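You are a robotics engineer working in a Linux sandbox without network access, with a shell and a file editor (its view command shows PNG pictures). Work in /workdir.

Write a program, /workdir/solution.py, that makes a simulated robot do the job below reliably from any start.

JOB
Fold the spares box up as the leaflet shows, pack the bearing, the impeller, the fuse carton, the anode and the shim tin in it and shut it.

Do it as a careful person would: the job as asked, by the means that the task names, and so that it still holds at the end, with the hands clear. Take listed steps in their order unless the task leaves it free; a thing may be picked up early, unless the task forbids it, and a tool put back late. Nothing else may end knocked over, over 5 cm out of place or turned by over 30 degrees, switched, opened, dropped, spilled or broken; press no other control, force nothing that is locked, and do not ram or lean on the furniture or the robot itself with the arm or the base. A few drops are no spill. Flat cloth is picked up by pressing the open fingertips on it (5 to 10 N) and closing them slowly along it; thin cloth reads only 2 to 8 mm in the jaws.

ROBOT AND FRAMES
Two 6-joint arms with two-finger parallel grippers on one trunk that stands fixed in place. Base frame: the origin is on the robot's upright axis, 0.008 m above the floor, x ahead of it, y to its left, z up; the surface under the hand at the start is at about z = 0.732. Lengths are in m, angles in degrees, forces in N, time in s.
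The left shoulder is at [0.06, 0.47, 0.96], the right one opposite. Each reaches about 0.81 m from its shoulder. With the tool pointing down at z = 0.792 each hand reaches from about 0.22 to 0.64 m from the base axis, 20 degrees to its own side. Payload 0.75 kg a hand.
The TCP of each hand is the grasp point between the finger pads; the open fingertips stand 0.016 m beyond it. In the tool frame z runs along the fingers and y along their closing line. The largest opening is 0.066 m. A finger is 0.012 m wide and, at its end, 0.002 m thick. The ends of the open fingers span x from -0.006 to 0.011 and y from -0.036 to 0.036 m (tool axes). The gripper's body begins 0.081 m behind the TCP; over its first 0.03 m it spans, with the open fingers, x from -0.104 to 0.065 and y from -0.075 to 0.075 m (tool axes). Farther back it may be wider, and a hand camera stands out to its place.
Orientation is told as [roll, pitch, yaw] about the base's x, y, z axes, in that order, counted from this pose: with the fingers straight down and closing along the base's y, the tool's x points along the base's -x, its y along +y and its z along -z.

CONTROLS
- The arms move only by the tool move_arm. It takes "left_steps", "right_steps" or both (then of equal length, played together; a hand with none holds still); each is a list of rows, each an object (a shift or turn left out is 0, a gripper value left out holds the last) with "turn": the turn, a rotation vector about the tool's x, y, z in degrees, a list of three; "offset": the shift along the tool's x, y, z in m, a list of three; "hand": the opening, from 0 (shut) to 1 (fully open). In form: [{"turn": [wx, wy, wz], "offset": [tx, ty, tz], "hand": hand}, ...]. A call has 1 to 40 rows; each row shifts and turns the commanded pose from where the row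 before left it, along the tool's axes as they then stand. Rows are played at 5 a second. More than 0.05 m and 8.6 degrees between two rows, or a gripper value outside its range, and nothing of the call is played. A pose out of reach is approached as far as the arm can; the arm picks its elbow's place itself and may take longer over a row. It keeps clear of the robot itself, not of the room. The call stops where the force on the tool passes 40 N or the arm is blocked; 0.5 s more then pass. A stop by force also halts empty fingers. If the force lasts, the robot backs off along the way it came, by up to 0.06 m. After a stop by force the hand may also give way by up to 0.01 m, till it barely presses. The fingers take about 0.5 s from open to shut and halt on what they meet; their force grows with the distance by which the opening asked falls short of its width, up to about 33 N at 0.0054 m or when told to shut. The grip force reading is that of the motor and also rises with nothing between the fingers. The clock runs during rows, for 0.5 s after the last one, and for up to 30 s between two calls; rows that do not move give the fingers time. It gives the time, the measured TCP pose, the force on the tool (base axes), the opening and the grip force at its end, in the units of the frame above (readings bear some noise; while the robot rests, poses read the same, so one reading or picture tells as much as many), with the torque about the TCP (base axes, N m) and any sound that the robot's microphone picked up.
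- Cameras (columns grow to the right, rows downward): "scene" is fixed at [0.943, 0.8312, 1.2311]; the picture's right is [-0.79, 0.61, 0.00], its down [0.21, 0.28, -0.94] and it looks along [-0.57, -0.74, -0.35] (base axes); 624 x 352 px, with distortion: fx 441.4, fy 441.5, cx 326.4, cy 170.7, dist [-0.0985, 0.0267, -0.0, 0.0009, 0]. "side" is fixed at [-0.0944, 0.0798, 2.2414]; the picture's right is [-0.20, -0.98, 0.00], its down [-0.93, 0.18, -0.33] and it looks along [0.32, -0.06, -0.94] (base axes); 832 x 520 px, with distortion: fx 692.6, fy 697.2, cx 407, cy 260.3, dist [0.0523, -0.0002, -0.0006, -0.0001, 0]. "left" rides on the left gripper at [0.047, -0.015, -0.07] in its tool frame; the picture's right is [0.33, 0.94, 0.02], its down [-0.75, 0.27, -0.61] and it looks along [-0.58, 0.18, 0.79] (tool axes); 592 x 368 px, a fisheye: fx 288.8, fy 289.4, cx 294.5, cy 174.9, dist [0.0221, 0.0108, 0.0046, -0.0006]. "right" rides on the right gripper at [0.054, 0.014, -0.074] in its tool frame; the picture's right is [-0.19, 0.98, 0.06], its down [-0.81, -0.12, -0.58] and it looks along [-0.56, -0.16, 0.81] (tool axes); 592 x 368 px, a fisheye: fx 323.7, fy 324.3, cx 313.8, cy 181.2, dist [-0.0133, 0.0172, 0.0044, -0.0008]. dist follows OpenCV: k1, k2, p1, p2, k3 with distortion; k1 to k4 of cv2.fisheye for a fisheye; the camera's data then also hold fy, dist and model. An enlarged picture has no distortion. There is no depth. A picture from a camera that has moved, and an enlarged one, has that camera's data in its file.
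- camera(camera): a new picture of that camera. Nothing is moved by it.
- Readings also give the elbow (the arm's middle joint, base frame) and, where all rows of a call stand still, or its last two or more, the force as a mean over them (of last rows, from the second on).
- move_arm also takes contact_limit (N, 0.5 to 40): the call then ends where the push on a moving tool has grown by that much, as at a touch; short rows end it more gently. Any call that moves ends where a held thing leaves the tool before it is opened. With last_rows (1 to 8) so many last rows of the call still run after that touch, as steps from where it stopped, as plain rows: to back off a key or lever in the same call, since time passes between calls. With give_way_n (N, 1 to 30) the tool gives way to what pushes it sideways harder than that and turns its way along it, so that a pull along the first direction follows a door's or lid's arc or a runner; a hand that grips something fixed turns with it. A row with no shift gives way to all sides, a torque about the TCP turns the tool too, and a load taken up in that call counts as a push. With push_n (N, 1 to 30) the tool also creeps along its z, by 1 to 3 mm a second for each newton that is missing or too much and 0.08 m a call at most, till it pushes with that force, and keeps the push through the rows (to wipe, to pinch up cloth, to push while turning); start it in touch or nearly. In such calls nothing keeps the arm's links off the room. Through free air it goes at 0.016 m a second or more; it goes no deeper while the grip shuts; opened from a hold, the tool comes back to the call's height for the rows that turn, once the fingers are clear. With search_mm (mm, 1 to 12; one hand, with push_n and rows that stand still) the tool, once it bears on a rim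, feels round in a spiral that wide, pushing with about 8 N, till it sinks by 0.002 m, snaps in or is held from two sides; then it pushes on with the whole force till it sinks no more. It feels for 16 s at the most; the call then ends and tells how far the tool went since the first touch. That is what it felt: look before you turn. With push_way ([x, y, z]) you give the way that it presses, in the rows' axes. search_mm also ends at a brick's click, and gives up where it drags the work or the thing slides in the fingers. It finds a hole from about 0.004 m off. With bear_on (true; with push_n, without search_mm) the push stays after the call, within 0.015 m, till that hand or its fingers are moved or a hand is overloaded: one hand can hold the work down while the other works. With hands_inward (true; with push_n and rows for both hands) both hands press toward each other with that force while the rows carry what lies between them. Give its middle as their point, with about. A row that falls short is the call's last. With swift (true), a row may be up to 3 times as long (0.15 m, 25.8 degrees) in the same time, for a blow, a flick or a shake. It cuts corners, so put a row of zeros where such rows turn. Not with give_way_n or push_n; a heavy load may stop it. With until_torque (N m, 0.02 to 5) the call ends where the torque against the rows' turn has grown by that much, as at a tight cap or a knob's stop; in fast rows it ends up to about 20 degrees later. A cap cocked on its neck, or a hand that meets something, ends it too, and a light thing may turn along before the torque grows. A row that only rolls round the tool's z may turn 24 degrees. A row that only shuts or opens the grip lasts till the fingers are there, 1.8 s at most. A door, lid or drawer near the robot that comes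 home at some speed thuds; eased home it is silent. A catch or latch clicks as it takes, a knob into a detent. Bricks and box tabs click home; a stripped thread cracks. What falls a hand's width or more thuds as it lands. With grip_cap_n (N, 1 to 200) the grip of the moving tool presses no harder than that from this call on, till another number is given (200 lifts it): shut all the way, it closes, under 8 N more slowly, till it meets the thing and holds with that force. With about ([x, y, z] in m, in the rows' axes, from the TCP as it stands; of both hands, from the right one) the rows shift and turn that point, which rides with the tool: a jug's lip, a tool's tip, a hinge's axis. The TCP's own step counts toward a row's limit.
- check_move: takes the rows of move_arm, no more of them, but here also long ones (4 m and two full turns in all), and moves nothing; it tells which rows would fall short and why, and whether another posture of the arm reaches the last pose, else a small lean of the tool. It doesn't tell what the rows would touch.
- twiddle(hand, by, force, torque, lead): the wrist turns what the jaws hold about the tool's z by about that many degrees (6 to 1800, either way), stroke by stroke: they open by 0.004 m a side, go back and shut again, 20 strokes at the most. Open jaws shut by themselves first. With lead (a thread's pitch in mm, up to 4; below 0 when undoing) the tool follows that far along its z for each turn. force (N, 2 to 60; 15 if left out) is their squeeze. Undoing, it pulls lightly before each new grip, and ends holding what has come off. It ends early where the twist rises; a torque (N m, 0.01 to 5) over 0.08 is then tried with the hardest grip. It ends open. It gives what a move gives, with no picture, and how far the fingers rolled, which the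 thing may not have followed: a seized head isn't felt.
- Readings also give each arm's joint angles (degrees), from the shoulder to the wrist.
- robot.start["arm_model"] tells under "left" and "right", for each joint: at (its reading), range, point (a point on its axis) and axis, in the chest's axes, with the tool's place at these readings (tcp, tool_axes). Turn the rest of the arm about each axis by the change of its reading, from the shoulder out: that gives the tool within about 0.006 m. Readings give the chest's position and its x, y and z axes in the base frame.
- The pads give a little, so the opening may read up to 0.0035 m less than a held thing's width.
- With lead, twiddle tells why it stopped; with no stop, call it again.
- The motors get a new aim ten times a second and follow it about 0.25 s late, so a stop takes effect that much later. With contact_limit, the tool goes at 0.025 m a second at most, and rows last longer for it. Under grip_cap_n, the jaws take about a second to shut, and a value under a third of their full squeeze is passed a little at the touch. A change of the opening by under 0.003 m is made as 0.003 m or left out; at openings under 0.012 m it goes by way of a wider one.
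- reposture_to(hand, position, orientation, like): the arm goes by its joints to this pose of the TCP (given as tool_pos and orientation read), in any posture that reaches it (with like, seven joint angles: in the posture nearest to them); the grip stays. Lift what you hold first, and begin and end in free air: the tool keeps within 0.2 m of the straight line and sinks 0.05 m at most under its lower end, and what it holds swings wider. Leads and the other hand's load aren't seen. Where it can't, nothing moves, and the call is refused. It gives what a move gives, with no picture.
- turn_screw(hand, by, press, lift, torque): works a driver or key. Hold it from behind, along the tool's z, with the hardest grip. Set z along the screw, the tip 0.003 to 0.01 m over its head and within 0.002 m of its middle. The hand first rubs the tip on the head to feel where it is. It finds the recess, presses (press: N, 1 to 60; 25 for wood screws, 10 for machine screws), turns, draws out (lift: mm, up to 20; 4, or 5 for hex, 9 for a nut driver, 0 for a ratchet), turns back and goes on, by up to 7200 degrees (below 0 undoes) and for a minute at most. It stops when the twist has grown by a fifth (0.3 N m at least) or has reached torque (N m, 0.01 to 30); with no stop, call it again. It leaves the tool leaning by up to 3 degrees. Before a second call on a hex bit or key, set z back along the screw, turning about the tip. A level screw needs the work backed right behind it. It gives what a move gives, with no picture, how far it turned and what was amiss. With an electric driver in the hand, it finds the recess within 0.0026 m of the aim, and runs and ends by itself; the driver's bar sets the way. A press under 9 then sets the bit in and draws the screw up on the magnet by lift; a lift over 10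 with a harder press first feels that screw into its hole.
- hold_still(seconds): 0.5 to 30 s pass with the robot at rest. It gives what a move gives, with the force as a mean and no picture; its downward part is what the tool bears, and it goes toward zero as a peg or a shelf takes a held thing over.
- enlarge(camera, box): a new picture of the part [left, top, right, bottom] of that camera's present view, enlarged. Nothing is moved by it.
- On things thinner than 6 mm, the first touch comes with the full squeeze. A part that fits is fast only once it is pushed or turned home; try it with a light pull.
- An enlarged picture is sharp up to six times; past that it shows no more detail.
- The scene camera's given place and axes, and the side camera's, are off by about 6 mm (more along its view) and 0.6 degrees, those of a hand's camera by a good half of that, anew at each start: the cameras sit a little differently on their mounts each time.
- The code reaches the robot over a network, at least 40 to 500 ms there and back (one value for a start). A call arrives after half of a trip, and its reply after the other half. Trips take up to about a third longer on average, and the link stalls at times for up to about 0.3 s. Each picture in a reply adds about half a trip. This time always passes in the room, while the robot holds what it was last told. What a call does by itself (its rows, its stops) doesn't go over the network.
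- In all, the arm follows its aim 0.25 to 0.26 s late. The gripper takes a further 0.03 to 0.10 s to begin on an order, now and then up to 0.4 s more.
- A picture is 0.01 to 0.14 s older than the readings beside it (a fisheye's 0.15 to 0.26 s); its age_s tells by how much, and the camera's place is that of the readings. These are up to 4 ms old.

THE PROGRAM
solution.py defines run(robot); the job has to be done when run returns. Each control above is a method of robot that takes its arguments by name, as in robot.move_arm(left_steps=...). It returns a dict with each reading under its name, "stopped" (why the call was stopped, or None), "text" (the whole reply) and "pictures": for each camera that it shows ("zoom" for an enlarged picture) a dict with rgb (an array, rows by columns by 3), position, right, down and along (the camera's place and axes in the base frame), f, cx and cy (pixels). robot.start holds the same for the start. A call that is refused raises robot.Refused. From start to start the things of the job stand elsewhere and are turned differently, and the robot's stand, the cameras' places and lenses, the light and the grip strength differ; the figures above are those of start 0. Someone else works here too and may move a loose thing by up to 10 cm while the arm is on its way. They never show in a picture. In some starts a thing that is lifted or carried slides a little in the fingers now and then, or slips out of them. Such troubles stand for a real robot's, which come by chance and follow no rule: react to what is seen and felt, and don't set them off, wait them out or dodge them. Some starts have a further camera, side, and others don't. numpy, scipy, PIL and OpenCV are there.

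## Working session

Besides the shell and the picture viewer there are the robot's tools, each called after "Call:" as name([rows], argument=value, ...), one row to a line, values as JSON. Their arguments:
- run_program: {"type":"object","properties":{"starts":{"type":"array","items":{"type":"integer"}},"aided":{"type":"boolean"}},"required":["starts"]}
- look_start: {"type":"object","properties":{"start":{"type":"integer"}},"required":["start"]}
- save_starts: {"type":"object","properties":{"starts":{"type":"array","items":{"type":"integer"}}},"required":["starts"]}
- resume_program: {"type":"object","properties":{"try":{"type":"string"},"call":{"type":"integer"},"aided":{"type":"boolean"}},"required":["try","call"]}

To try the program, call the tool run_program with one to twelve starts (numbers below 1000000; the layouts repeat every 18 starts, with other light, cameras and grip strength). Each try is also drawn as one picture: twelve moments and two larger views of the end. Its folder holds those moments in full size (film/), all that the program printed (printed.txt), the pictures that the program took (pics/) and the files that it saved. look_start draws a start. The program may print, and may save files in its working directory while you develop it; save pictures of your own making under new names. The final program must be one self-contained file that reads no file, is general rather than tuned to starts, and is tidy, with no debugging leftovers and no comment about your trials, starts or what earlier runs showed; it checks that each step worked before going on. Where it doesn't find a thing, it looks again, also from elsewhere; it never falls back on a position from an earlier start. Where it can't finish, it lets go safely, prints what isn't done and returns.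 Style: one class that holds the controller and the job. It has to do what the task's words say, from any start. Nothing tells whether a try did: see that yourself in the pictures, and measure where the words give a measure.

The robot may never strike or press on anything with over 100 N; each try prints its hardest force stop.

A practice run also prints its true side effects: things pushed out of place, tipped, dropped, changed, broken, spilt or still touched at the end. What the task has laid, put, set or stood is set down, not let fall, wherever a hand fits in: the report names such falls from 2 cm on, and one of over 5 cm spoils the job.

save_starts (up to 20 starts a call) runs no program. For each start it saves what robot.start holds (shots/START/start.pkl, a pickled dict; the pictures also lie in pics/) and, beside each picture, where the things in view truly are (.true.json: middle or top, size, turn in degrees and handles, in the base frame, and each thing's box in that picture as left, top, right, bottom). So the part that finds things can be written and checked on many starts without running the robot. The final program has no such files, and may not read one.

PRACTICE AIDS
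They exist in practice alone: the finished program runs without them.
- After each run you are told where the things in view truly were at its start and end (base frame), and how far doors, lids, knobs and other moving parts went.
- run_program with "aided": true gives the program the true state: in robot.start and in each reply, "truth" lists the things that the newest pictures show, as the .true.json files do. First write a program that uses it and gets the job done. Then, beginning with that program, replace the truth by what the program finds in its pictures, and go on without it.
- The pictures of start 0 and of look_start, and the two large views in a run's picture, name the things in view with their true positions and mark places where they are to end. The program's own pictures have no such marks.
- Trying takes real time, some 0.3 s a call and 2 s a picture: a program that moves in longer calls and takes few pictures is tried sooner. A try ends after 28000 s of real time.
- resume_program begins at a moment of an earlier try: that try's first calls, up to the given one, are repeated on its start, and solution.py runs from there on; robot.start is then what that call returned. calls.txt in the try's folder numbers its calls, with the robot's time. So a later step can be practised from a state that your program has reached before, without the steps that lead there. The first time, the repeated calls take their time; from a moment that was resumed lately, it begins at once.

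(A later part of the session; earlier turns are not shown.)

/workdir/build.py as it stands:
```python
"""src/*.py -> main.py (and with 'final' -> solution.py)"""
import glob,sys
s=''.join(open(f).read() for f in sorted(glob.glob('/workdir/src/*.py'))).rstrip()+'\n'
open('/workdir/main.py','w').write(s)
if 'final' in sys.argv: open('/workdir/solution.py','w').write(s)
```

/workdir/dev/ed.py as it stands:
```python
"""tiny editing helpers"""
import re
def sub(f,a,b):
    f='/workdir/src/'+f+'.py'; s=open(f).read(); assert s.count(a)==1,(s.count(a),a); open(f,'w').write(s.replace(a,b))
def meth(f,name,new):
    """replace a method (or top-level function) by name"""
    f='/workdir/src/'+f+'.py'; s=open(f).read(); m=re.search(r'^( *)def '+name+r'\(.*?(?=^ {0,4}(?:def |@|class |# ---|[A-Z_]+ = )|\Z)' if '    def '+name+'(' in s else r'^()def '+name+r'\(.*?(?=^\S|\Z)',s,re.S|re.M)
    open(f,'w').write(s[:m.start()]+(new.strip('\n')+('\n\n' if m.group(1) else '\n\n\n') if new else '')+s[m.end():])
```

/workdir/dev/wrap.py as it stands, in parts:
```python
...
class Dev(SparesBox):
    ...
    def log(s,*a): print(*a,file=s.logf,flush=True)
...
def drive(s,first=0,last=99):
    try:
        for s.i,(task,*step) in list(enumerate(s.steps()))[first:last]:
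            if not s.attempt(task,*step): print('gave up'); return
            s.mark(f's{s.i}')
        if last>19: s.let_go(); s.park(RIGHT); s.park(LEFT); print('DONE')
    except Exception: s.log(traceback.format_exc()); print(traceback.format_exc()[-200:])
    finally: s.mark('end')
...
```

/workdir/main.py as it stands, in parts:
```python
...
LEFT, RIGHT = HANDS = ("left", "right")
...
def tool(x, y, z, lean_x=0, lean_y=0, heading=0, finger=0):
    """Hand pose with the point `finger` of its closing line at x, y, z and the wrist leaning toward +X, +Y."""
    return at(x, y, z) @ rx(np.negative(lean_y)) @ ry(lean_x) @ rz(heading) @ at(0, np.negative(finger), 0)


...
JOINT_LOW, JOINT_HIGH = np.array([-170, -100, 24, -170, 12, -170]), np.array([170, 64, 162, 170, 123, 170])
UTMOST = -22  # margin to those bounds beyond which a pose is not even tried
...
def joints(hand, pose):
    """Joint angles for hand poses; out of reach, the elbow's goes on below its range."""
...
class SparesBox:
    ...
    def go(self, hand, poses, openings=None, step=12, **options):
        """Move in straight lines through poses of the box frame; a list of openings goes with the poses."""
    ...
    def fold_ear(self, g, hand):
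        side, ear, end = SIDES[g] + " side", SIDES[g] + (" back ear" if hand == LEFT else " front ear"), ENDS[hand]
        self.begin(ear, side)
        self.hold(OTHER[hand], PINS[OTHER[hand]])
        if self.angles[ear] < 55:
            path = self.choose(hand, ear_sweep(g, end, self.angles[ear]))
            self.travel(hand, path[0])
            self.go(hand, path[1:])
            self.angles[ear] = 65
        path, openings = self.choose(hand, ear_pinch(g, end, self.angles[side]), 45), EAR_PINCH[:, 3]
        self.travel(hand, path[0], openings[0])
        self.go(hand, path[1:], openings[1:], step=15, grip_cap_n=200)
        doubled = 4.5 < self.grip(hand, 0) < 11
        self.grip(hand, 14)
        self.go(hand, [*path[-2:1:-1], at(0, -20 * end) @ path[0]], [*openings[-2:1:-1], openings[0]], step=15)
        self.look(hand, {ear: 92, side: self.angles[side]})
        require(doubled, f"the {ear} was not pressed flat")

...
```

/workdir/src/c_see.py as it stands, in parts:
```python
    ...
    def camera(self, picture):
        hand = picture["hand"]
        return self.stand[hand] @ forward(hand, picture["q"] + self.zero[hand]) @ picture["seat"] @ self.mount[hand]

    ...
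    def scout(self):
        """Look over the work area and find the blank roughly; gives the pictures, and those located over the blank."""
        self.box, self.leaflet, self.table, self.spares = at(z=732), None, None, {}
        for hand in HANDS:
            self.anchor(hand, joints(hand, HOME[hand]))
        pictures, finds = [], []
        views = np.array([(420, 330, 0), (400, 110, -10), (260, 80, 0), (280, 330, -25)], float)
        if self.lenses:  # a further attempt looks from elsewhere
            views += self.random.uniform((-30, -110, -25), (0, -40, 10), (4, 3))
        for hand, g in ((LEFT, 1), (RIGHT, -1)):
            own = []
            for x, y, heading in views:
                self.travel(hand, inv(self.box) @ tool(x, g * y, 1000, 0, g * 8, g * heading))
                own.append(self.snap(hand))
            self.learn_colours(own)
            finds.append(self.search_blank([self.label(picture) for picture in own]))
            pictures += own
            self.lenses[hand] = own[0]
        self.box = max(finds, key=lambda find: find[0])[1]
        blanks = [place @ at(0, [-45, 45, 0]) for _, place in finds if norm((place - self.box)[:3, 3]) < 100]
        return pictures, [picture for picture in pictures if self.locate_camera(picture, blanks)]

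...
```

View /tmp/m.png

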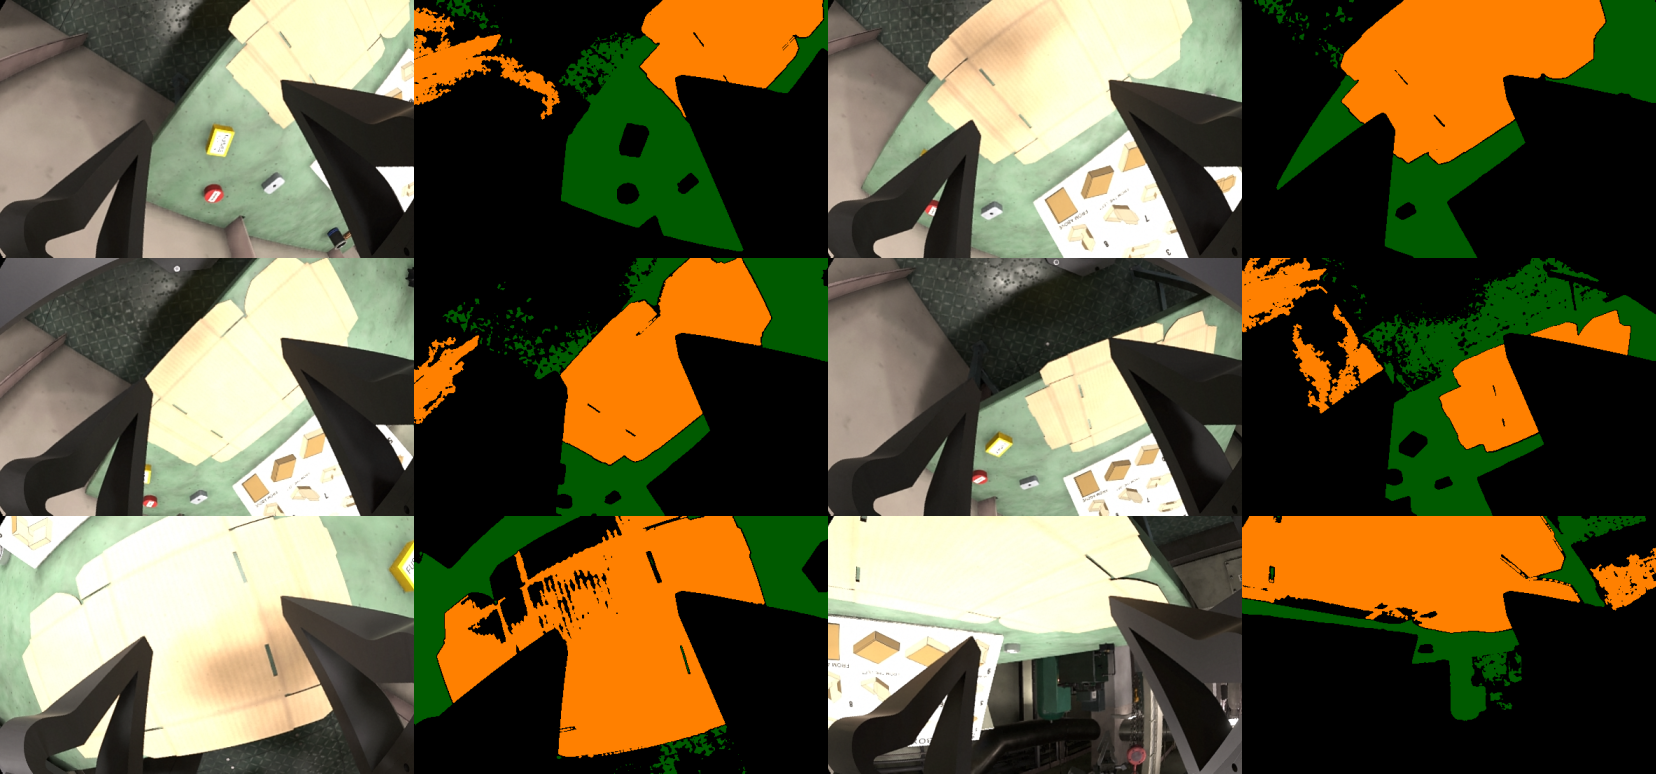

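```bash
cd /workdir && python3 - <<'E'
import sys; sys.path.insert(0,'dev')
from wrap import *
r=np.random.default_rng(0)
V=np.array([(420, 330, 0), (400, 110, -10), (260, 80, 0), (280, 330, -25)], float)
for lo,hi in (((-30,-110,-25),(0,-40,10)),((-40,-90,-25),(-15,-40,10)),((-40,-80,-25),(-10,-40,10))):
  for hand,g in ((LEFT,1),(RIGHT,-1)):
    v=V+r.uniform(lo,hi,(3000,4,3)); x,y,h=np.moveaxis(v,-1,0)
    q=joints(hand,tool(x,g*y,1000,0,g*8,g*h)); m=np.minimum(3*np.minimum(q-JOINT_LOW,JOINT_HIGH-q).min(-1),q[...,2]-JOINT_LOW[2])
    print(lo,hi,hand,m.min(0),(m<UTMOST+3).mean(0),UTMOST)
E
grep -n "def ear_pinch" -B14 -A14 src/a_strokes.py
cat > solution.py <<'E'
import sys; sys.path.insert(0,'/workdir/dev')
from wrap import *
class D(Dev):
    def call(s,name,**kw):
        r=super().call(name,**kw)
        if name=='move_arm' and getattr(s,'i',0)>=3: s.log('   F',r['left_force'],r['right_force'])
        return r
def run(robot): drive(D(robot),0,5)
E
```

```text
(-30, -110, -25) (0, -40, 10) left [ 57.5 -47.8  25.6  83.5] [0.  0.1 0.  0. ] -22
(-30, -110, -25) (0, -40, 10) right [ 57.6 -47.2  25.9  83.6] [0.  0.1 0.  0. ] -22
(-40, -90, -25) (-15, -40, 10) left [63.7 12.5 36.4 88.3] [0. 0. 0. 0.] -22
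(-40, -90, -25) (-15, -40, 10) right [64.  12.2 36.4 88.3] [0. 0. 0. 0.] -22
(-40, -80, -25) (-10, -40, 10) left [64.1 16.  39.5 88.9] [0. 0. 0. 0.] -22
(-40, -80, -25) (-10, -40, 10) right [64.  16.2 39.7 88.9] [0. 0. 0. 0.] -22
69-def ear_sweep(g, end, start=0):
70-    """The outer finger swings an ear in; `end` is -1 at the front, where the sides still lean out, and 1 at the back."""
71-    first = min(start, 0) - 25
72-    a = np.r_[first, np.linspace(first, 130 + 10 * end, 12), 105, 85, 60, 60]
73-    x, y = g * (100 - 45 * sin(a) - .4 * (end < 0) * a.clip(-25, 0)), end * (78 + 45 * cos(a))
74-    z = np.r_[80, 20 + (end < 0) * (13 * sin(a[1:-1].clip(0)) - 7), 80]
75-    return variants(lambda inward, lean: tool(x, y, z, -g * inward, end * lean + 4, 90 * end, -33 * g * end),
76-                    (0, 7), (16, 28))
77-
78-
79-EAR_PINCH = np.array([(36, 118, 75, 54), (36, 118, 22, 54), (36, 70, 22, 54), (33, 58, 22, 44), (28, 48, 22, 36),
80-                      (21, 42, 22, 27), (14, 39, 22, 19), (8, 38, 22, 13), (1.5, 38, 22, 3)])
81-
82-
83:def ear_pinch(g, end, side=85):
84-    """The inner finger takes an ear on round, till the jaws press it flat against its side."""
85-    inside, y, z, opening = EAR_PINCH.T
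86-    x = g * (96.6 + 24 * cos(side) * inside / inside[0] - inside + opening / 2)
87-    return variants(lambda lean, heading: tool(x, end * y, z, 0, end * lean, end * heading), (20, 32), (90, -90))
88-
89-
90-def wall_lift():
91-    """Both fingertips slide under the raised front edge and stand the front wall up."""
92-    a = np.r_[0, 5, 10, 15, 22, np.arange(30, 106, 15), 85, 65, 45, 30]
93-    radius = np.interp(a, [0, 15, 45], [94, 90, 85])
94-    y, z = np.r_[[-203] * 4, -86 - radius * cos(a), -185], np.r_[50, 12, 3, 2.5, np.maximum(radius * sin(a), 2), 110]
95-    return variants(lambda lean, heading: tool(0, y, z, 0, lean, heading), (-20, -28), (-90, 90))
96-
97-
```

Call:
run_program(starts=[1003,157], aided=true)

```text
start 1003: the program ran to its end; ended at 560 s after 178 calls; force stops 0; side effects: sb box is still touched; picture: runs/113_start1003/film.png
truly, at the start (base frame, m): spares box middle [0.388, -0.189, 0.734], turned -4.0 degrees; bearing middle [0.538, -0.44, 0.743], turned -27.0 degrees; spares box inside top [0.388, -0.188, 0.735], turned -4.0 degrees; impeller middle [0.658, 0.22, 0.743], turned -86.0 degrees; fuse carton middle [0.41, -0.539, 0.742], turned -35.0 degrees; anode middle [0.701, -0.474, 0.742], turned -44.0 degrees; shim tin middle [0.553, 0.212, 0.742], turned 143.0 degrees; spares box lid middle [0.401, 0.017, 0.734], turned to 0.0 degrees (shut 90.0, open 0.0); spares box left lid wing middle [0.291, 0.028, 0.734], turned to 0.0 degrees (shut 90.0, open 0.0); spares box lid flap middle [0.407, 0.114, 0.734], turned to 0.0 degrees (shut 90.0, open 0.0); spares box back wall middle [0.394, -0.083, 0.734], turned to -0.0 degrees (shut 90.0, open 0.0); spares box left back ear middle [0.274,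 -0.076, 0.734], turned to 0.0 degrees (shut 90.0, open 0.0); spares box right lid wing middle [0.512, 0.013, 0.734], turned to 0.0 degrees (shut 90.0, open 0.0); spares box right back ear middle [0.515, -0.092, 0.734], turned to 0.0 degrees (shut 90.0, open 0.0); spares box inner wall middle [0.377, -0.351, 0.734], turned to -0.0 degrees (shut 90.0, open 0.0); spares box wall top middle [0.379, -0.323, 0.734], turned to -0.0 degrees (shut 90.0, open 0.0)
truly, at the end (base frame, m): spares box middle [0.386, -0.19, 0.734], turned 16.0 degrees; bearing middle [0.538, -0.44, 0.743], turned -27.0 degrees; spares box inside top [0.386, -0.189, 0.735], turned 16.0 degrees; impeller middle [0.658, 0.22, 0.743], turned -86.0 degrees; fuse carton middle [0.41, -0.539, 0.742], turned -35.0 degrees; anode middle [0.701, -0.474, 0.742], turned -44.0 degrees; shim tin middle [0.553, 0.212, 0.742], turned 143.0 degrees; spares box back wall middle [0.357, -0.088, 0.734], turned to 0.0 degrees (shut 90.0, open 0.0); spares box right back ear middle [0.456, -0.061, 0.757], turned to -1.2 degrees (shut 90.0, open 0.0); spares box left side middle [0.289, -0.218, 0.758], turned to 80.3 degrees (shut 90.0, open 0.0); spares box left back ear middle [0.25, -0.122, 0.756], turned to -26.1 degrees (shut 90.0, open 0.0); spares box right side middle [0.485, -0.163, 0.758], turned to 75.7 degrees (shut 90.0, open 0.0); spares box left front ear middle [0.336, -0.279, 0.763], turned to 103.1 degrees (shut 90.0, open 0.0); spares box lid middle [0.33, 0.009, 0.734], turned to -0.1 degrees (shut 90.0, open 0.0); spares box right front ear middle [0.478, -0.24, 0.765], turned to 101.5 degrees (shut 90.0, open 0.0); spares box wall top middle [0.423, -0.32, 0.734], turned to 0.0 degrees (shut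 90.0, open 0.0)
truly, parts that move: spares box lid turns from 90 (shut) to 0 (open) degrees: 0 at the start, -0.1 to 0 on the way, -0.1 at the end; spares box left lid wing turns from 90 (shut) to 0 (open) degrees: 0 at the start, 0 to 0 on the way, 0 at the end; spares box lid flap turns from 90 (shut) to 0 (open) degrees: 0 at the start, 0 to 0 on the way, 0 at the end; spares box back wall turns from 90 (shut) to 0 (open) degrees: -0 at the start, -0.2 to 0.1 on the way, 0 at the end; spares box left back ear turns from 90 (shut) to 0 (open) degrees: 0 at the start, -55.7 to 0.1 on the way, -26.1 at the end; spares box right lid wing turns from 90 (shut) to 0 (open) degrees: 0 at the start, 0 to 0 on the way, 0 at the end; spares box right back ear turns from 90 (shut) to 0 (open) degrees: 0 at the start, -12.9 to 0 on the way, -1.2 at the end; spares box inner wall turns from 90 (shut) to 0 (open) degrees: -0 at the start, -0 to -0 on the way, 0 at the end

start 157: the program ran to its end; ended at 627 s after 205 calls; force stops 0; side effects: sb box is still touched; picture: runs/113_start157/film.png
truly, at the start (base frame, m): spares box middle [0.288, -0.188, 0.748], turned -4.0 degrees; bearing middle [0.438, -0.439, 0.757], turned -27.0 degrees; spares box inside top [0.288, -0.187, 0.75], turned -4.0 degrees; impeller middle [0.558, 0.221, 0.757], turned -86.0 degrees; fuse carton middle [0.31, -0.537, 0.757], turned -35.0 degrees; anode middle [0.601, -0.473, 0.756], turned -44.0 degrees; shim tin middle [0.453, 0.213, 0.757], turned 143.0 degrees; spares box lid middle [0.301, 0.019, 0.748], turned to 0.0 degrees (shut 90.0, open 0.0); spares box right lid wing middle [0.412, 0.015, 0.748], turned to 0.0 degrees (shut 90.0, open 0.0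); spares box back wall middle [0.295, -0.082, 0.748], turned to -0.0 degrees (shut 90.0, open 0.0); spares box lid flap middle [0.307, 0.115, 0.748], turned to 0.0 degrees (shut 90.0, open 0.0); spares box right back ear middle [0.415, -0.091, 0.748], turned to 0.0 degrees (shut 90.0, open 0.0); spares box left lid wing middle [0.191, 0.029, 0.748], turned to 0.0 degrees (shut 90.0, open 0.0); spares box left back ear middle [0.174, -0.075, 0.748], turned to 0.0 degrees (shut 90.0, open 0.0); spares box inner wall middle [0.277, -0.349, 0.748], turned to -0.0 degrees (shut 90.0, open 0.0); spares box wall top middle [0.279, -0.322, 0.748], turned to -0.0 degrees (shut 90.0, open 0.0)
truly, at the end (base frame, m): spares box middle [0.36, -0.153, 0.748], turned 0.0 degrees; bearing middle [0.438, -0.439, 0.757], turned -27.0 degrees; spares box inside top [0.36, -0.152, 0.75], turned 0.0 degrees; impeller middle [0.558, 0.221, 0.757], turned -86.0 degrees; fuse carton middle [0.31, -0.537, 0.757], turned -35.0 degrees; anode middle [0.601, -0.473, 0.756], turned -44.0 degrees; shim tin middle [0.453, 0.213, 0.757], turned 143.0 degrees; spares box back wall middle [0.359, -0.047, 0.748], turned to 0.0 degrees (shut 90.0, open 0.0); spares box right back ear middle [0.463, -0.047, 0.772], turned to -3.0 degrees (shut 90.0, open 0.0); spares box left back ear middle [0.251, -0.049, 0.771], turned to -11.3 degrees (shut 90.0, open 0.0); spares box left front ear middle [0.286, -0.229, 0.779], turned to 95.4 degrees (shut 90.0, open 0.0); spares box left side middle [0.257, -0.154, 0.772], turned to 76.1 degrees (shut 90.0, open 0.0); spares box right side middle [0.462, -0.153, 0.772], turned to 75.8 degrees (shut 90.0, open 0.0); spares box front wall middle [0.36, -0.26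, 0.748], turned to 0.0 degrees (shut 90.0, open 0.0); spares box wall top middle [0.36, -0.288, 0.748], turned to 0.0 degrees (shut 90.0, open 0.0); spares box lid middle [0.359, 0.054, 0.748], turned to -0.0 degrees (shut 90.0, open 0.0)
truly, parts that move: spares box lid turns from 90 (shut) to 0 (open) degrees: 0 at the start, -0.1 to 0 on the way, -0 at the end; spares box right lid wing turns from 90 (shut) to 0 (open) degrees: 0 at the start, 0 to 0 on the way, 0 at the end; spares box back wall turns from 90 (shut) to 0 (open) degrees: -0 at the start, -0 to 0.1 on the way, 0 at the end; spares box lid flap turns from 90 (shut) to 0 (open) degrees: 0 at the start, 0 to 0 on the way, 0 at the end; spares box right back ear turns from 90 (shut) to 0 (open) degrees: 0 at the start, -16.3 to 0 on the way, -3 at the end; spares box left lid wing turns from 90 (shut) to 0 (open) degrees: 0 at the start, 0 to 0 on the way, 0 at the end; spares box left back ear turns from 90 (shut) to 0 (open) degrees: 0 at the start, -29.7 to 0.2 on the way, -11.3 at the end; spares box inner wall turns from 90 (shut) to 0 (open) degrees: -0 at the start, -0 to -0 on the way, 0 at the end
```

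```bash
cd /workdir && cp solution_109.py solution.py; for k in 1003 157; do sed -n '/MARK s2/,$p' runs/113_start$k/log.txt | tr '\n' '~' | sed 's/~   F/ F/g' | tr '~' '\n' | grep -v "view/travel" | cut -c1-200; done
```

```text
MARK s2 147 t=447 real=330
148 l hold/travel [ 1 48 77] w66 N0 P-1  @-2,-5,-2,-1 F [5.2, -5.5, -5.9] [-11.0, -3.8, -0.4]
149 l fold_ear/hold [ 1 49  9] w66 N0 P3  @-2,-5,-2,-1 F [-3.1, 4.5, 4.9] [-11.6, -3.4, -1.6]
150 l hold/press [ 0 48  3] w66 N0 P20  @-2,-7,-2,0 F [-7.1, 16.1, 21.0] [-12.5, -3.0, -0.9]
151 l hold/press [ 0 47  3] w66 N0 P22  @-1,-9,-2,0 F [-7.9, 15.6, 22.6] [-11.4, -2.7, -0.7]
152 r fold_ear/travel [  97 -121   81] w66 N0 P2  @-1,-7,-2,0 F [-7.1, 13.4, 21.2] [-15.1, -5.7, 1.9]
153 r fold_ear [  27 -100   80] w66 N0 P2 ffe61 fs74 @-1,-7,-2,0 F [-7.0, 13.0, 22.2] [0.2, -0.6, -7.8]
154 r fold_ear/travel [  93 -118   75] w54 N0 P-1  @-1,-7,-2,0 F [-6.9, 11.5, 21.0] [-13.5, -3.5, 2.3]
155 r fold_ear [ 96 -42  22] w8 N16 P3 ffe172 fs89 @-1,-7,-2,0 F [-5.9, 11.7, 22.2] [-17.5, -12.4, 6.8]
156 r fold_ear/grip [ 96 -42  22] w8 N16 P3  @-1,-7,-2,0 F [-6.4, 12.2, 21.1] [-13.8, -10.4, 5.7]
157 r fold_ear/grip [ 97 -39  23] w14 N1 P0 ffe168 fs83 @-1,-7,-2,0 F [-6.0, 12.0, 21.3] [-14.2, -7.6, 3.6]
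158 r fold_ear [  93 -100   75] w54 N0 P-0 ffe102 fs76 @-1,-7,-2,0 F [-6.9, 11.9, 21.0] [-1.8, -0.6, -7.5]
164 LOOK q0.95 1s [0 0 0] fs76/76 ffe101/102
MARK s3 164 t=505 real=386
165 r fold_ear/travel [-111 -106   80] w66 N0 P1  @-2,-5,-2,-0 F [-5.5, 9.8, 20.6] [8.6, 2.3, -5.1]
166 r fold_ear [-25 -99  36] w66 N0 P-3 nfe74 ns77 @-2,-5,-2,-0 F [-6.7, 11.1, 21.1] [-1.2, -0.9, -8.5]
167 r fold_ear [-28 -99  79] w66 N0 P-4 nfe61 @-2,-5,-2,-0 F [-6.2, 11.3, 21.2] [-1.7, -1.9, -8.9]
168 r fold_ear/travel [ -90 -117   75] w54 N0 P1  @-2,-5,-2,-0 F [-6.6, 11.7, 21.4] [10.5, 4.5, -4.1]
169 r fold_ear [-94 -40  22] w8 N15 P-3 nfe172 ns90 @-2,-5,-2,-0 F [-6.5, 11.2, 20.7] [11.3, 3.7, -3.8]
170 r fold_ear/grip [-94 -40  22] w8 N15 P-3  @-2,-5,-2,-0 F [-6.0, 11.0, 21.4] [11.0, 4.1, -3.0]
171 r fold_ear/grip [-95 -38  23] w14 N0 P2 nfe167 ns85 @-2,-5,-2,-0 F [-5.9, 10.7, 20.5] [10.4, 3.8, -7.8]
172 r fold_ear [-90 -97  74] w54 N0 P-6 nfe103 ns80 @-2,-5,-2,-0 F [-5.4, 11.0, 20.3] [-2.0, 0.5, -9.6]
178 LOOK q0.93 1s [0 0 0] ns79/80 nfe103/103
MARK s4 178 t=560 real=451
MARK end 178 t=560 real=451
MARK s2 160 t=483 real=376
161 l travel/anchor [11 54 78] w0 N0 P0  @-0,-6,-1,0
162 l park/travel [-16 582 262] w66 N0 P3 ffe2 @-0,-6,-1,0 F [9.9, -4.9, 2.0] [-1.0, 0.2, 4.6]
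163 r carry/travel [-106    0   91] w65 N0 P-1  @-0,-6,-1,0 F [10.4, -4.5, 2.8] [-5.8, -10.9, 1.1]
164 r make_room/carry [-97   0  29] w65 N0 P4  @-0,-6,-1,0 F [10.4, -4.3, 2.2] [-6.7, -9.5, 4.4]
165 r take_sheet/grip [-95   0  29] w2 N31 P3 ns89 @2,-6,-1,-1 F [11.2, -3.9, 1.7] [-3.9, -7.3, 3.7]
166 r make_room/carry [-121   43   29] w2 N31 P4  @-25,27,-1,-7 F [10.3, -4.5, 2.2] [-1.8, -5.3, 8.0]
167 r carry/grip [-97  -3  26] w50 N0 P-1 ns80 @-0,-10,-1,-1 F [11.0, -4.1, 2.4] [-0.6, -0.7, 4.2]
168 r carry/rise [-98   1  75] w50 N0 P1  @-0,-10,-1,-1 F [10.7, -3.3, 2.8] [-0.4, -2.1, -7.8]
174 LOOK q0.96 0s [0 0 0] 
175 l hold/travel [-1 51 76] w66 N0 P3  @0,-6,-1,-1 F [-10.3, 15.9, 1.7] [1.2, 1.8, 3.6]
176 l fold_ear/hold [-1 49  5] w66 N0 P-1  @0,-6,-1,-1 F [-9.4, 14.4, 3.4] [1.1, 1.4, 3.4]
177 l hold/press [ 0 47  2] w66 N0 P18  @1,-7,-1,-1 F [-10.1, 17.6, 18.4] [1.2, 0.7, 3.5]
178 l hold/press [ 0 46  2] w66 N0 P22  @1,-8,-1,-1 F [-9.7, 17.6, 22.0] [1.4, 1.3, 4.4]
179 r fold_ear/travel [  97 -119   80] w66 N0 P1  @1,-6,-1,-1 F [-9.6, 14.6, 22.4] [-10.8, -6.2, 1.7]
180 r fold_ear [  27 -100   81] w66 N0 P4 ffe60 fs74 @1,-6,-1,-1 F [-8.4, 13.5, 20.8] [-0.4, -0.7, -8.6]
181 r fold_ear/travel [  90 -120   73] w54 N0 P1  @1,-6,-1,-1 F [-8.4, 13.7, 21.6] [-3.3, -0.7, 4.1]
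182 r fold_ear [ 95 -42  22] w8 N25 P3 ffe172 fs89 @1,-6,-1,-1 F [-7.8, 12.8, 20.6] [-14.6, -9.2, 5.1]
183 r fold_ear/grip [ 95 -42  22] w8 N25 P3  @2,-6,-1,-1 F [-7.4, 13.4, 21.3] [-14.1, -9.3, 4.8]
184 r fold_ear/grip [ 97 -42  22] w14 N2 P2 ffe167 fs83 @2,-6,-1,-1 F [-7.4, 13.1, 20.4] [-9.9, -6.1, 4.3]
185 r fold_ear [ 90 -99  75] w54 N0 P2 ffe96 fs76 @2,-6,-1,-1 F [-8.2, 13.1, 20.8] [9.1, 3.8, -7.1]
192 LOOK q0.96 0s [0 0 0] fs76/76 ffe95/96
MARK s3 192 t=582 real=471
193 r fold_ear/travel [-102 -115   77] w66 N0 P2  @1,-5,-1,-1 F [-7.3, 11.2, 21.4] [10.3, 5.6, -4.2]
194 r fold_ear [ -29 -100   76] w66 N0 P-1 nfe60 ns77 @1,-5,-1,-1 F [-7.5, 11.5, 20.9] [-2.1, 0.3, -7.8]
195 r fold_ear/travel [ -92 -118   77] w54 N0 P8  @1,-5,-1,-1 F [-6.8, 11.1, 21.0] [10.7, 6.1, -4.3]
196 r fold_ear [-95 -41  23] w8 N25 P4 nfe172 ns88 @1,-5,-1,-1 F [-7.8, 12.2, 20.9] [10.3, 4.1, 0.2]
197 r fold_ear/grip [-95 -41  23] w8 N25 P4  @1,-5,-1,-1 F [-7.6, 11.7, 21.4] [10.8, 5.1, -0.9]
198 r fold_ear/grip [-97 -39  23] w14 N0 P5 nfe168 ns81 @1,-5,-1,-1 F [-7.1, 10.7, 20.8] [8.5, 8.1, -6.9]
199 r fold_ear [-92 -99  76] w54 N0 P4 nfe96 ns76 @1,-5,-1,-1 F [-6.4, 12.2, 21.0] [7.4, 6.4, -6.5]
205 LOOK q0.96 0s [0 0 0] ns77/76 nfe95/95
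MARK s4 205 t=627 real=524
MARK end 205 t=627 real=524
```

```bash
cd /workdir && python3 - <<'E'
import sys; sys.path.insert(0,'dev')
from ed import *
sub('c_see','(-30, -110, -25), (0, -40, 10)','(-40, -90, -25), (-15, -40, 10)')
E
python3 build.py; sed -n 144,157p runs/112_start1003/calls.txt | tr '\n' ';'
cat > solution.py <<'E'
def run(robot):
    print(robot.start['text'][:900])
    for t in robot.start.get('truth') or []:
        if 'now' in t: print(t['name'][11:],t['now'],end='; ')
    robot.camera(camera='right'); robot.camera(camera='left'); robot.camera(camera='scene')
E
```

```text
144 438.1 s camera;145 445.4 s move_arm;146 447.1 s move_arm;147 448.0 s move_arm;148 454.1 s move_arm;149 461.5 s move_arm;150 463.9 s move_arm;151 467.6 s move_arm;152 469.3 s move_arm;153 470.8 s move_arm;154 472.3 s move_arm;155 473.6 s reposture_to;156 476.1 s move_arm;157 476.3 s camera;
```

Call:
resume_program(try="112_start1003", call=151, aided=true)

```text
start 1003: the program ran to its end; ended at 469 s after 3 calls; force stops 1, the hardest at 40 N; side effects: sb box right side is still touched; sb box right front ear is still touched; picture: runs/114_start1003/film.png
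truly, at the start (base frame, m): spares box middle [0.388, -0.189, 0.734], turned -4.0 degrees; bearing middle [0.538, -0.44, 0.743], turned -27.0 degrees; spares box inside top [0.388, -0.188, 0.735], turned -4.0 degrees; impeller middle [0.658, 0.22, 0.743], turned -86.0 degrees; fuse carton middle [0.41, -0.539, 0.742], turned -35.0 degrees; anode middle [0.701, -0.474, 0.742], turned -44.0 degrees; shim tin middle [0.553, 0.212, 0.742], turned 143.0 degrees; spares box lid middle [0.401, 0.017, 0.734], turned to 0.0 degrees (shut 90.0, open 0.0); spares box left lid wing middle [0.291, 0.028, 0.734], turned to 0.0 degrees (shut 90.0, open 0.0); spares box lid flap middle [0.407, 0.114, 0.734], turned to 0.0 degrees (shut 90.0, open 0.0); spares box back wall middle [0.394, -0.083, 0.734], turned to -0.0 degrees (shut 90.0, open 0.0); spares box left back ear middle [0.274, -0.076, 0.734], turned to 0.0 degrees (shut 90.0, open 0.0); spares box right lid wing middle [0.512, 0.013, 0.734], turned to 0.0 degrees (shut 90.0, open 0.0); spares box right back ear middle [0.515, -0.092, 0.734], turned to 0.0 degrees (shut 90.0, open 0.0); spares box inner wall middle [0.377, -0.351, 0.734], turned to -0.0 degrees (shut 90.0, open 0.0); spares box wall top middle [0.379, -0.323, 0.734], turned to -0.0 degrees (shut 90.0, open 0.0)
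truly, at the end (base frame, m): spares box middle [0.393, -0.186, 0.734], turned 16.0 degrees; bearing middle [0.538, -0.44, 0.743], turned -27.0 degrees; spares box inside top [0.393, -0.184, 0.735], turned 16.0 degrees; impeller middle [0.658, 0.22, 0.743], turned -86.0 degrees; fuse carton middle [0.41, -0.539, 0.742], turned -35.0 degrees; anode middle [0.701, -0.474, 0.742], turned -44.0 degrees; shim tin middle [0.553, 0.212, 0.742], turned 143.0 degrees; spares box right front ear middle [0.496, -0.208, 0.759], turned to 172.0 degrees (shut 90.0, open 0.0); spares box back wall middle [0.365, -0.083, 0.734], turned to 0.1 degrees (shut 90.0, open 0.0); spares box right side middle [0.487, -0.16, 0.759], turned to 88.1 degrees (shut 90.0, open 0.0); spares box right back ear middle [0.459, -0.058, 0.758], turned to -1.0 degrees (shut 90.0, open 0.0); spares box left back ear middle [0.264, -0.112, 0.757], turned to -9.0 degrees (shut 90.0, open 0.0); spares box front wall middle [0.422, -0.288, 0.734], turned to 0.0 degrees (shut 90.0, open 0.0); spares box left side middle [0.296, -0.213, 0.758], turned to 78.7 degrees (shut 90.0, open 0.0); spares box wall top middle [0.429, -0.315, 0.734], turned to -0.0 degrees (shut 90.0, open 0.0); spares box lid middle [0.338, 0.014, 0.734], turned to -0.2 degrees (shut 90.0, open 0.0)
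truly, parts that move: spares box lid turns from 90 (shut) to 0 (open) degrees: 0 at the start, -0.2 to 0 on the way, -0.2 at the end; spares box left lid wing turns from 90 (shut) to 0 (open) degrees: 0 at the start, 0 to 0 on the way, 0 at the end; spares box lid flap turns from 90 (shut) to 0 (open) degrees: 0 at the start, 0 to 0 on the way, 0 at the end; spares box back wall turns from 90 (shut) to 0 (open) degrees: -0 at the start, -0.3 to 0.1 on the way, 0.1 at the end; spares box left back ear turns from 90 (shut) to 0 (open) degrees: 0 at the start, -25.5 to 0.1 on the way, -9 at the end; spares box right lid wing turns from 90 (shut) to 0 (open) degrees: 0 at the start, 0 to 0 on the way, 0 at the end; spares box right back ear turns from 90 (shut) to 0 (open) degrees: 0 at the start, -13.8 to 0 on the way, -1 at the end; spares box inner wall turns from 90 (shut) to 0 (open) degrees: -0 at the start, -0 to -0 on the way, -0 at the end
time_s: 467.6
left_tool_pos: [0.3809, -0.1263, 0.7572]
left_orientation: [3.4, 40.8, 110.4]
left_force: [3.0, -3.9, 0.6]
left_wrist_torque: [0.21, 0.17, -0.17]
left_opening: 0.0659
left_grip_force: 0.2
left_joint angles: [58.7, 60.2, 0.0, 59.6, 27.9, 22.7, 145.5]
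left_elbow: [0.211, 0.2219, 1.0569]
right_tool_pos: [0.4941, -0.2089, 0.7678]
right_orientation: [0.7, 15.7, -69.1]
right_force: [0.3, 1.0, 2.5]
right_wrist_torque: [0.05, -0.15, 0.04]
right_opening: 0.0081
right_grip_force: 13.5
right_joint angles: [24.9, 44.4, 0.0, 80.8, 19.3, 54.6, 82.8]
right_elbow: [0.289, -0.3641, 1.133]
right joints allow a turn about the tool's z of: [90.0, -250.0]
chest position: [-0.0001, -0.0001, 0.9598]
chest axes: [[1.0, 0.0, 0.0002], [0.0, 1.0, 0.0], [-0.0002, 0.0, 1.0]]
stops so far: 1, the hardest at 40 N
stopped in row 15 (left hand): the force on the tool passed its limit at 40 N (the readings 
right front ear 172.0; back wall 0.1; right side 88.1; right back ear -1.0; left back ear -9.0; front wall 0.0; left side 78.7; wall top -0.0; lid -0.2;
```

```bash
cd /workdir && cp solution_109.py solution.py; ls runs | tail -3
```

```text
113_start1003
113_start157
114_start1003
```

```bash
cd /workdir && python3 - <<'E'
import sys; sys.path.insert(0,'dev')
from ed import *
sub('e_job','''        self.go(hand, path[1:], openings[1:], step=15, grip_cap_n=200)
        doubled = 4.5''','''        self.go(hand, path[1:-1], openings[1:-1], step=15, grip_cap_n=200)
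        self.go(hand, path[-1], openings[-1], grip_cap_n=7)
        doubled = 4.5''')
E
python3 build.py final; cp solution.py solution_115.py; rm -rf src_115; cp -r src src_115; python3 -m pyflakes solution.py 2>/dev/null; awk 'length>130' solution.py | wc -l; df -h /workdir | tail -1
```

```text
0
/dev/vda        252G   15G   67G  19% /
```

Call:
run_program(starts=[1008,164,346,347,348,349,350,351,352,353,354,355])

```text
start 1008: the program ran to its end; ended at 2218 s after 738 calls; force stops 0; side effects: none; picture: runs/115_start1008/film.png
truly, at the start (base frame, m): spares box middle [0.359, -0.493, 0.74], turned 0.0 degrees; bearing middle [0.683, -0.162, 0.749], turned 98.0 degrees; spares box inside top [0.359, -0.491, 0.742], turned 0.0 degrees; impeller middle [0.6, -0.794, 0.749], turned -150.0 degrees; fuse carton middle [0.375, -0.813, 0.749], turned -85.0 degrees; anode middle [0.513, -0.687, 0.748], turned 122.0 degrees; shim tin middle [0.488, 0.048, 0.749], turned -106.0 degrees; spares box back wall middle [0.358, -0.387, 0.74], turned to -0.0 degrees (shut 90.0, open 0.0); spares box lid flap middle [0.357, -0.189, 0.74], turned to 0.0 degrees (shut 90.0, open 0.0); spares box lid middle [0.358, -0.286, 0.74], turned to 0.0 degrees (shut 90.0, open 0.0); spares box left back ear middle [0.237, -0.388, 0.74], turned to 0.0 degrees (shut 90.0, open 0.0); spares box right back ear middle [0.479, -0.386, 0.74], turned to 0.0 degrees (shut 90.0, open 0.0); spares box left lid wing middle [0.247, -0.283, 0.74], turned to 0.0 degrees (shut 90.0, open 0.0); spares box right lid wing middle [0.468, -0.282, 0.74], turned to 0.0 degrees (shut 90.0, open 0.0); spares box left side middle [0.238, -0.494, 0.74], turned to 0.0 degrees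 (shut 90.0, open 0.0); spares box right side middle [0.48, -0.492, 0.74], turned to 0.0 degrees (shut 90.0, open 0.0)
truly, at the end (base frame, m): spares box middle [0.349, -0.107, 0.74], turned 14.0 degrees; bearing middle [0.311, -0.15, 0.752], turned 11.0 degrees; spares box inside top [0.349, -0.105, 0.742], turned 14.0 degrees; impeller middle [0.294, -0.084, 0.752], turned 43.0 degrees; fuse carton middle [0.407, -0.123, 0.752], turned -62.0 degrees; anode middle [0.35, -0.1, 0.751], turned -91.0 degrees; shim tin middle [0.394, -0.061, 0.752], turned -86.0 degrees; spares box wall top middle [0.368, -0.183, 0.789], turned to 89.8 degrees (shut 90.0, open 0.0); spares box left front ear middle [0.302, -0.199, 0.765], turned to 89.6 degrees (shut 90.0, open 0.0); spares box front wall middle [0.369, -0.186, 0.765], turned to 89.4 degrees (shut 90.0, open 0.0); spares box lid flap middle [0.366, -0.175, 0.77], turned to 87.3 degrees (shut 90.0, open 0.0); spares box inner wall middle [0.367, -0.179, 0.765], turned to 89.4 degrees (shut 90.0, open 0.0); spares box right front ear middle [0.433, -0.167, 0.765], turned to 89.6 degrees (shut 90.0, open 0.0); spares box left lid wing middle [0.262, -0.124, 0.771], turned to 100.8 degrees (shut 90.0, open 0.0); spares box left side middle [0.255, -0.13, 0.765], turned to 89.6 degrees (shut 90.0, open 0.0); leaflet middle [0.636, -0.444, 0.871], turned -96.0 degrees
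truly, parts that move: spares box back wall turns from 90 (shut) to 0 (open) degrees: -0 at the start, -0 to 90.9 on the way, 87.5 at the end; spares box lid flap turns from 90 (shut) to 0 (open) degrees: 0 at the start, -41.1 to 100.7 on the way, 87.3 at the end; spares box lid turns from 90 (shut) to 0 (open) degrees: 0 at the start, -2.1 to 92.3 on the way, 92.3 at the end; spares box left back ear turns from 90 (shut) to 0 (open) degrees: 0 at the start, -44.8 to 172 on the way, 89.4 at the end; spares box right back ear turns from 90 (shut) to 0 (open) degrees: 0 at the start, -14.6 to 172 on the way, 89.9 at the end; spares box left lid wing turns from 90 (shut) to 0 (open) degrees: 0 at the start, 0 to 172 on the way, 100.8 at the end; spares box right lid wing turns from 90 (shut) to 0 (open) degrees: 0 at the start, -0.1 to 172 on the way, 94.3 at the end; spares box left side turns from 90 (shut) to 0 (open) degrees: 0 at the start, 0 to 151.2 on the way, 89.6 at the end
The box is packed and shut.

start 164: the program ran to its end; ended at 1918 s after 621 calls; force stops 0; side effects: none; picture: runs/115_start164/film.png
truly, at the start (base frame, m): spares box middle [0.464, -0.074, 0.749], turned 30.0 degrees; bearing middle [0.558, 0.352, 0.757], turned 147.0 degrees; spares box inside top [0.463, -0.072, 0.75], turned 30.0 degrees; impeller middle [0.29, 0.448, 0.758], turned 40.0 degrees; fuse carton middle [0.607, -0.324, 0.757], turned -31.0 degrees; anode middle [0.777, -0.229, 0.757], turned -60.0 degrees; shim tin middle [0.742, -0.372, 0.757], turned 136.0 degrees; spares box left front ear middle [0.412, -0.227, 0.749], turned to -0.0 degrees (shut 90.0, open 0.0); spares box left side middle [0.358, -0.134, 0.749], turned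 to 0.0 degrees (shut 90.0, open 0.0); spares box lid flap middle [0.313, 0.19, 0.749], turned to 0.0 degrees (shut 90.0, open 0.0); spares box lid middle [0.361, 0.106, 0.749], turned to 0.0 degrees (shut 90.0, open 0.0); spares box front wall middle [0.516, -0.166, 0.749], turned to -0.0 degrees (shut 90.0, open 0.0); spares box wall top middle [0.53, -0.191, 0.749], turned to -0.0 degrees (shut 90.0, open 0.0); spares box left lid wing middle [0.263, 0.054, 0.749], turned to 0.0 degrees (shut 90.0, open 0.0); spares box inner wall middle [0.544, -0.214, 0.749], turned to -0.0 degrees (shut 90.0, open 0.0); spares box right lid wing middle [0.456, 0.164, 0.749], turned to 0.0 degrees (shut 90.0, open 0.0)
truly, at the end (base frame, m): spares box middle [0.446, -0.056, 0.749], turned 26.0 degrees; bearing middle [0.386, -0.05, 0.76], turned 66.0 degrees; spares box inside top [0.446, -0.054, 0.75], turned 26.0 degrees; impeller middle [0.449, -0.058, 0.761], turned -124.0 degrees; fuse carton middle [0.415, -0.103, 0.76], turned 161.0 degrees; anode middle [0.503, -0.062, 0.76], turned -122.0 degrees; shim tin middle [0.478, 0.003, 0.76], turned -110.0 degrees; spares box left front ear middle [0.421, -0.156, 0.773], turned to 89.6 degrees (shut 90.0, open 0.0); spares box wall top middle [0.481, -0.126, 0.798], turned to 89.4 degrees (shut 90.0, open 0.0); spares box left side middle [0.36, -0.099, 0.773], turned to 89.3 degrees (shut 90.0, open 0.0); spares box left lid wing middle [0.364, -0.092, 0.778], turned to 95.0 degrees (shut 90.0, open 0.0); spares box front wall middle [0.483, -0.129, 0.773], turned to 89.4 degrees (shut 90.0, open 0.0); spares box inner wall middle [0.48, -0.123, 0.774], turned to 89.7 degrees (shut 90.0, open 0.0); spares box lid flap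 middle [0.478, -0.119, 0.777], turned to 86.8 degrees (shut 90.0, open 0.0); spares box lid middle [0.443, -0.049, 0.797], turned to 92.9 degrees (shut 90.0, open 0.0)
truly, parts that move: spares box left front ear turns from 90 (shut) to 0 (open) degrees: -0 at the start, -25.2 to 172 on the way, 89.6 at the end; spares box left side turns from 90 (shut) to 0 (open) degrees: 0 at the start, 0 to 145.5 on the way, 89.3 at the end; spares box lid flap turns from 90 (shut) to 0 (open) degrees: 0 at the start, -17.9 to 102.2 on the way, 86.8 at the end; spares box lid turns from 90 (shut) to 0 (open) degrees: 0 at the start, -2.7 to 92.9 on the way, 92.9 at the end; spares box front wall turns from 90 (shut) to 0 (open) degrees: -0 at the start, -0.1 to 91.3 on the way, 89.4 at the end; spares box wall top turns from 90 (shut) to 0 (open) degrees: -0 at the start, -0 to 97.8 on the way, 89.4 at the end; spares box left lid wing turns from 90 (shut) to 0 (open) degrees: 0 at the start, 0 to 172 on the way, 95 at the end; spares box inner wall turns from 90 (shut) to 0 (open) degrees: -0 at the start, -0.9 to 111.1 on the way, 89.7 at the end
The box is packed and shut.

start 346: the program ran to its end; ended at 1766 s after 599 calls; force stops 0; side effects: none; picture: runs/115_start346/film.png
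truly, at the start (base frame, m): spares box middle [0.326, -0.085, 0.749], turned 2.0 degrees; bearing middle [0.323, -0.407, 0.758], turned 136.0 degrees; spares box inside top [0.325, -0.083, 0.75], turned 2.0 degrees; impeller middle [0.4, -0.387, 0.758], turned 66.0 degrees; fuse carton middle [0.491, -0.452, 0.757], turned -120.0 degrees; anode middle [0.455, 0.272, 0.757], turned -22.0 degrees; shim tin middle [0.552, 0.154, 0.757], turned -145.0 degrees; spares box back wall middle [0.321, 0.022, 0.749], turned to -0.0 degrees (shut 90.0, open 0.0); spares box right back ear middle [0.442, 0.026, 0.749], turned to 0.0 degrees (shut 90.0, open 0.0); spares box right side middle [0.447, -0.079, 0.749], turned to 0.0 degrees (shut 90.0, open 0.0); spares box lid middle [0.317, 0.122, 0.749], turned to 0.0 degrees (shut 90.0, open 0.0); spares box inner wall middle [0.333, -0.246, 0.749], turned to -0.0 degrees (shut 90.0, open 0.0); spares box left back ear middle [0.2, 0.016, 0.749], turned to 0.0 degrees (shut 90.0, open 0.0); spares box wall top middle [0.331, -0.219, 0.749], turned to -0.0 degrees (shut 90.0, open 0.0); spares box right lid wing middle [0.427, 0.13, 0.749], turned to 0.0 degrees (shut 90.0, open 0.0); spares box left side middle [0.204, -0.09, 0.749], turned to 0.0 degrees (shut 90.0, open 0.0)
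truly, at the end (base frame, m): spares box middle [0.352, -0.019, 0.749], turned -10.0 degrees; bearing middle [0.298, -0.04, 0.761], turned -177.0 degrees; spares box inside top [0.353, -0.018, 0.75], turned -10.0 degrees; impeller middle [0.396, -0.056, 0.761], turned 155.0 degrees; fuse carton middle [0.312, 0.026, 0.76], turned 50.0 degrees; anode middle [0.354, -0.012, 0.76], turned 81.0 degrees; shim tin middle [0.402, 0.006, 0.76], turned -145.0 degrees; spares box wall top middle [0.339, -0.097, 0.798], turned to 89.5 degrees (shut 90.0, open 0.0); spares box front wall middle [0.338, -0.1, 0.773], turned to 89.4 degrees (shut 90.0, open 0.0); spares box inner wall middle [0.34, -0.093, 0.774], turned to 89.7 degrees (shut 90.0, open 0.0); spares box right front ear middle [0.405, -0.108, 0.773], turned to 89.6 degrees (shut 90.0, open 0.0); spares box lid flap middle [0.34, -0.089, 0.774], turned to 86.6 degrees (shut 90.0, open 0.0); spares box left front ear middle [0.272, -0.085, 0.774], turned to 89.6 degrees (shut 90.0, open 0.0); spares box left back ear middle [0.297, 0.07, 0.774], turned to 89.5 degrees (shut 90.0, open 0.0); spares box back wall middle [0.366, 0.062, 0.773], turned to 88.1 degrees (shut 90.0, open 0.0); leaflet middle [0.588, -0.144, 0.88], turned -94.0 degrees
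truly, parts that move: spares box back wall turns from 90 (shut) to 0 (open) degrees: -0 at the start, -0 to 90.8 on the way, 88.1 at the end; spares box right back ear turns from 90 (shut) to 0 (open) degrees: 0 at the start, -3.8 to 172 on the way, 89.5 at the end; spares box right side turns from 90 (shut) to 0 (open) degrees: 0 at the start, 0 to 136.4 on the way, 89.9 at the end; spares box lid turns from 90 (shut) to 0 (open) degrees: 0 at the start, -2.3 to 93.2 on the way, 93.2 at the end; spares box inner wall turns from 90 (shut) to 0 (open) degrees: -0 at the start, -0 to 113.7 on the way, 89.7 at the end; spares box left back ear turns from 90 (shut) to 0 (open) degrees: 0 at the start, -36.6 to 172 on the way, 89.5 at the end; spares box wall top turns from 90 (shut) to 0 (open) degrees: -0 at the start, -0 to 98.2 on the way, 89.5 at the end; spares box right lid wing turns from 90 (shut) to 0 (open) degrees: 0 at the start, 0 to 172 on the way, 93.2 at the end
The box is packed and shut.

start 347: the program ran to its end; ended at 1829 s after 593 calls; force stops 0; side effects: none; picture: runs/115_start347/film.png
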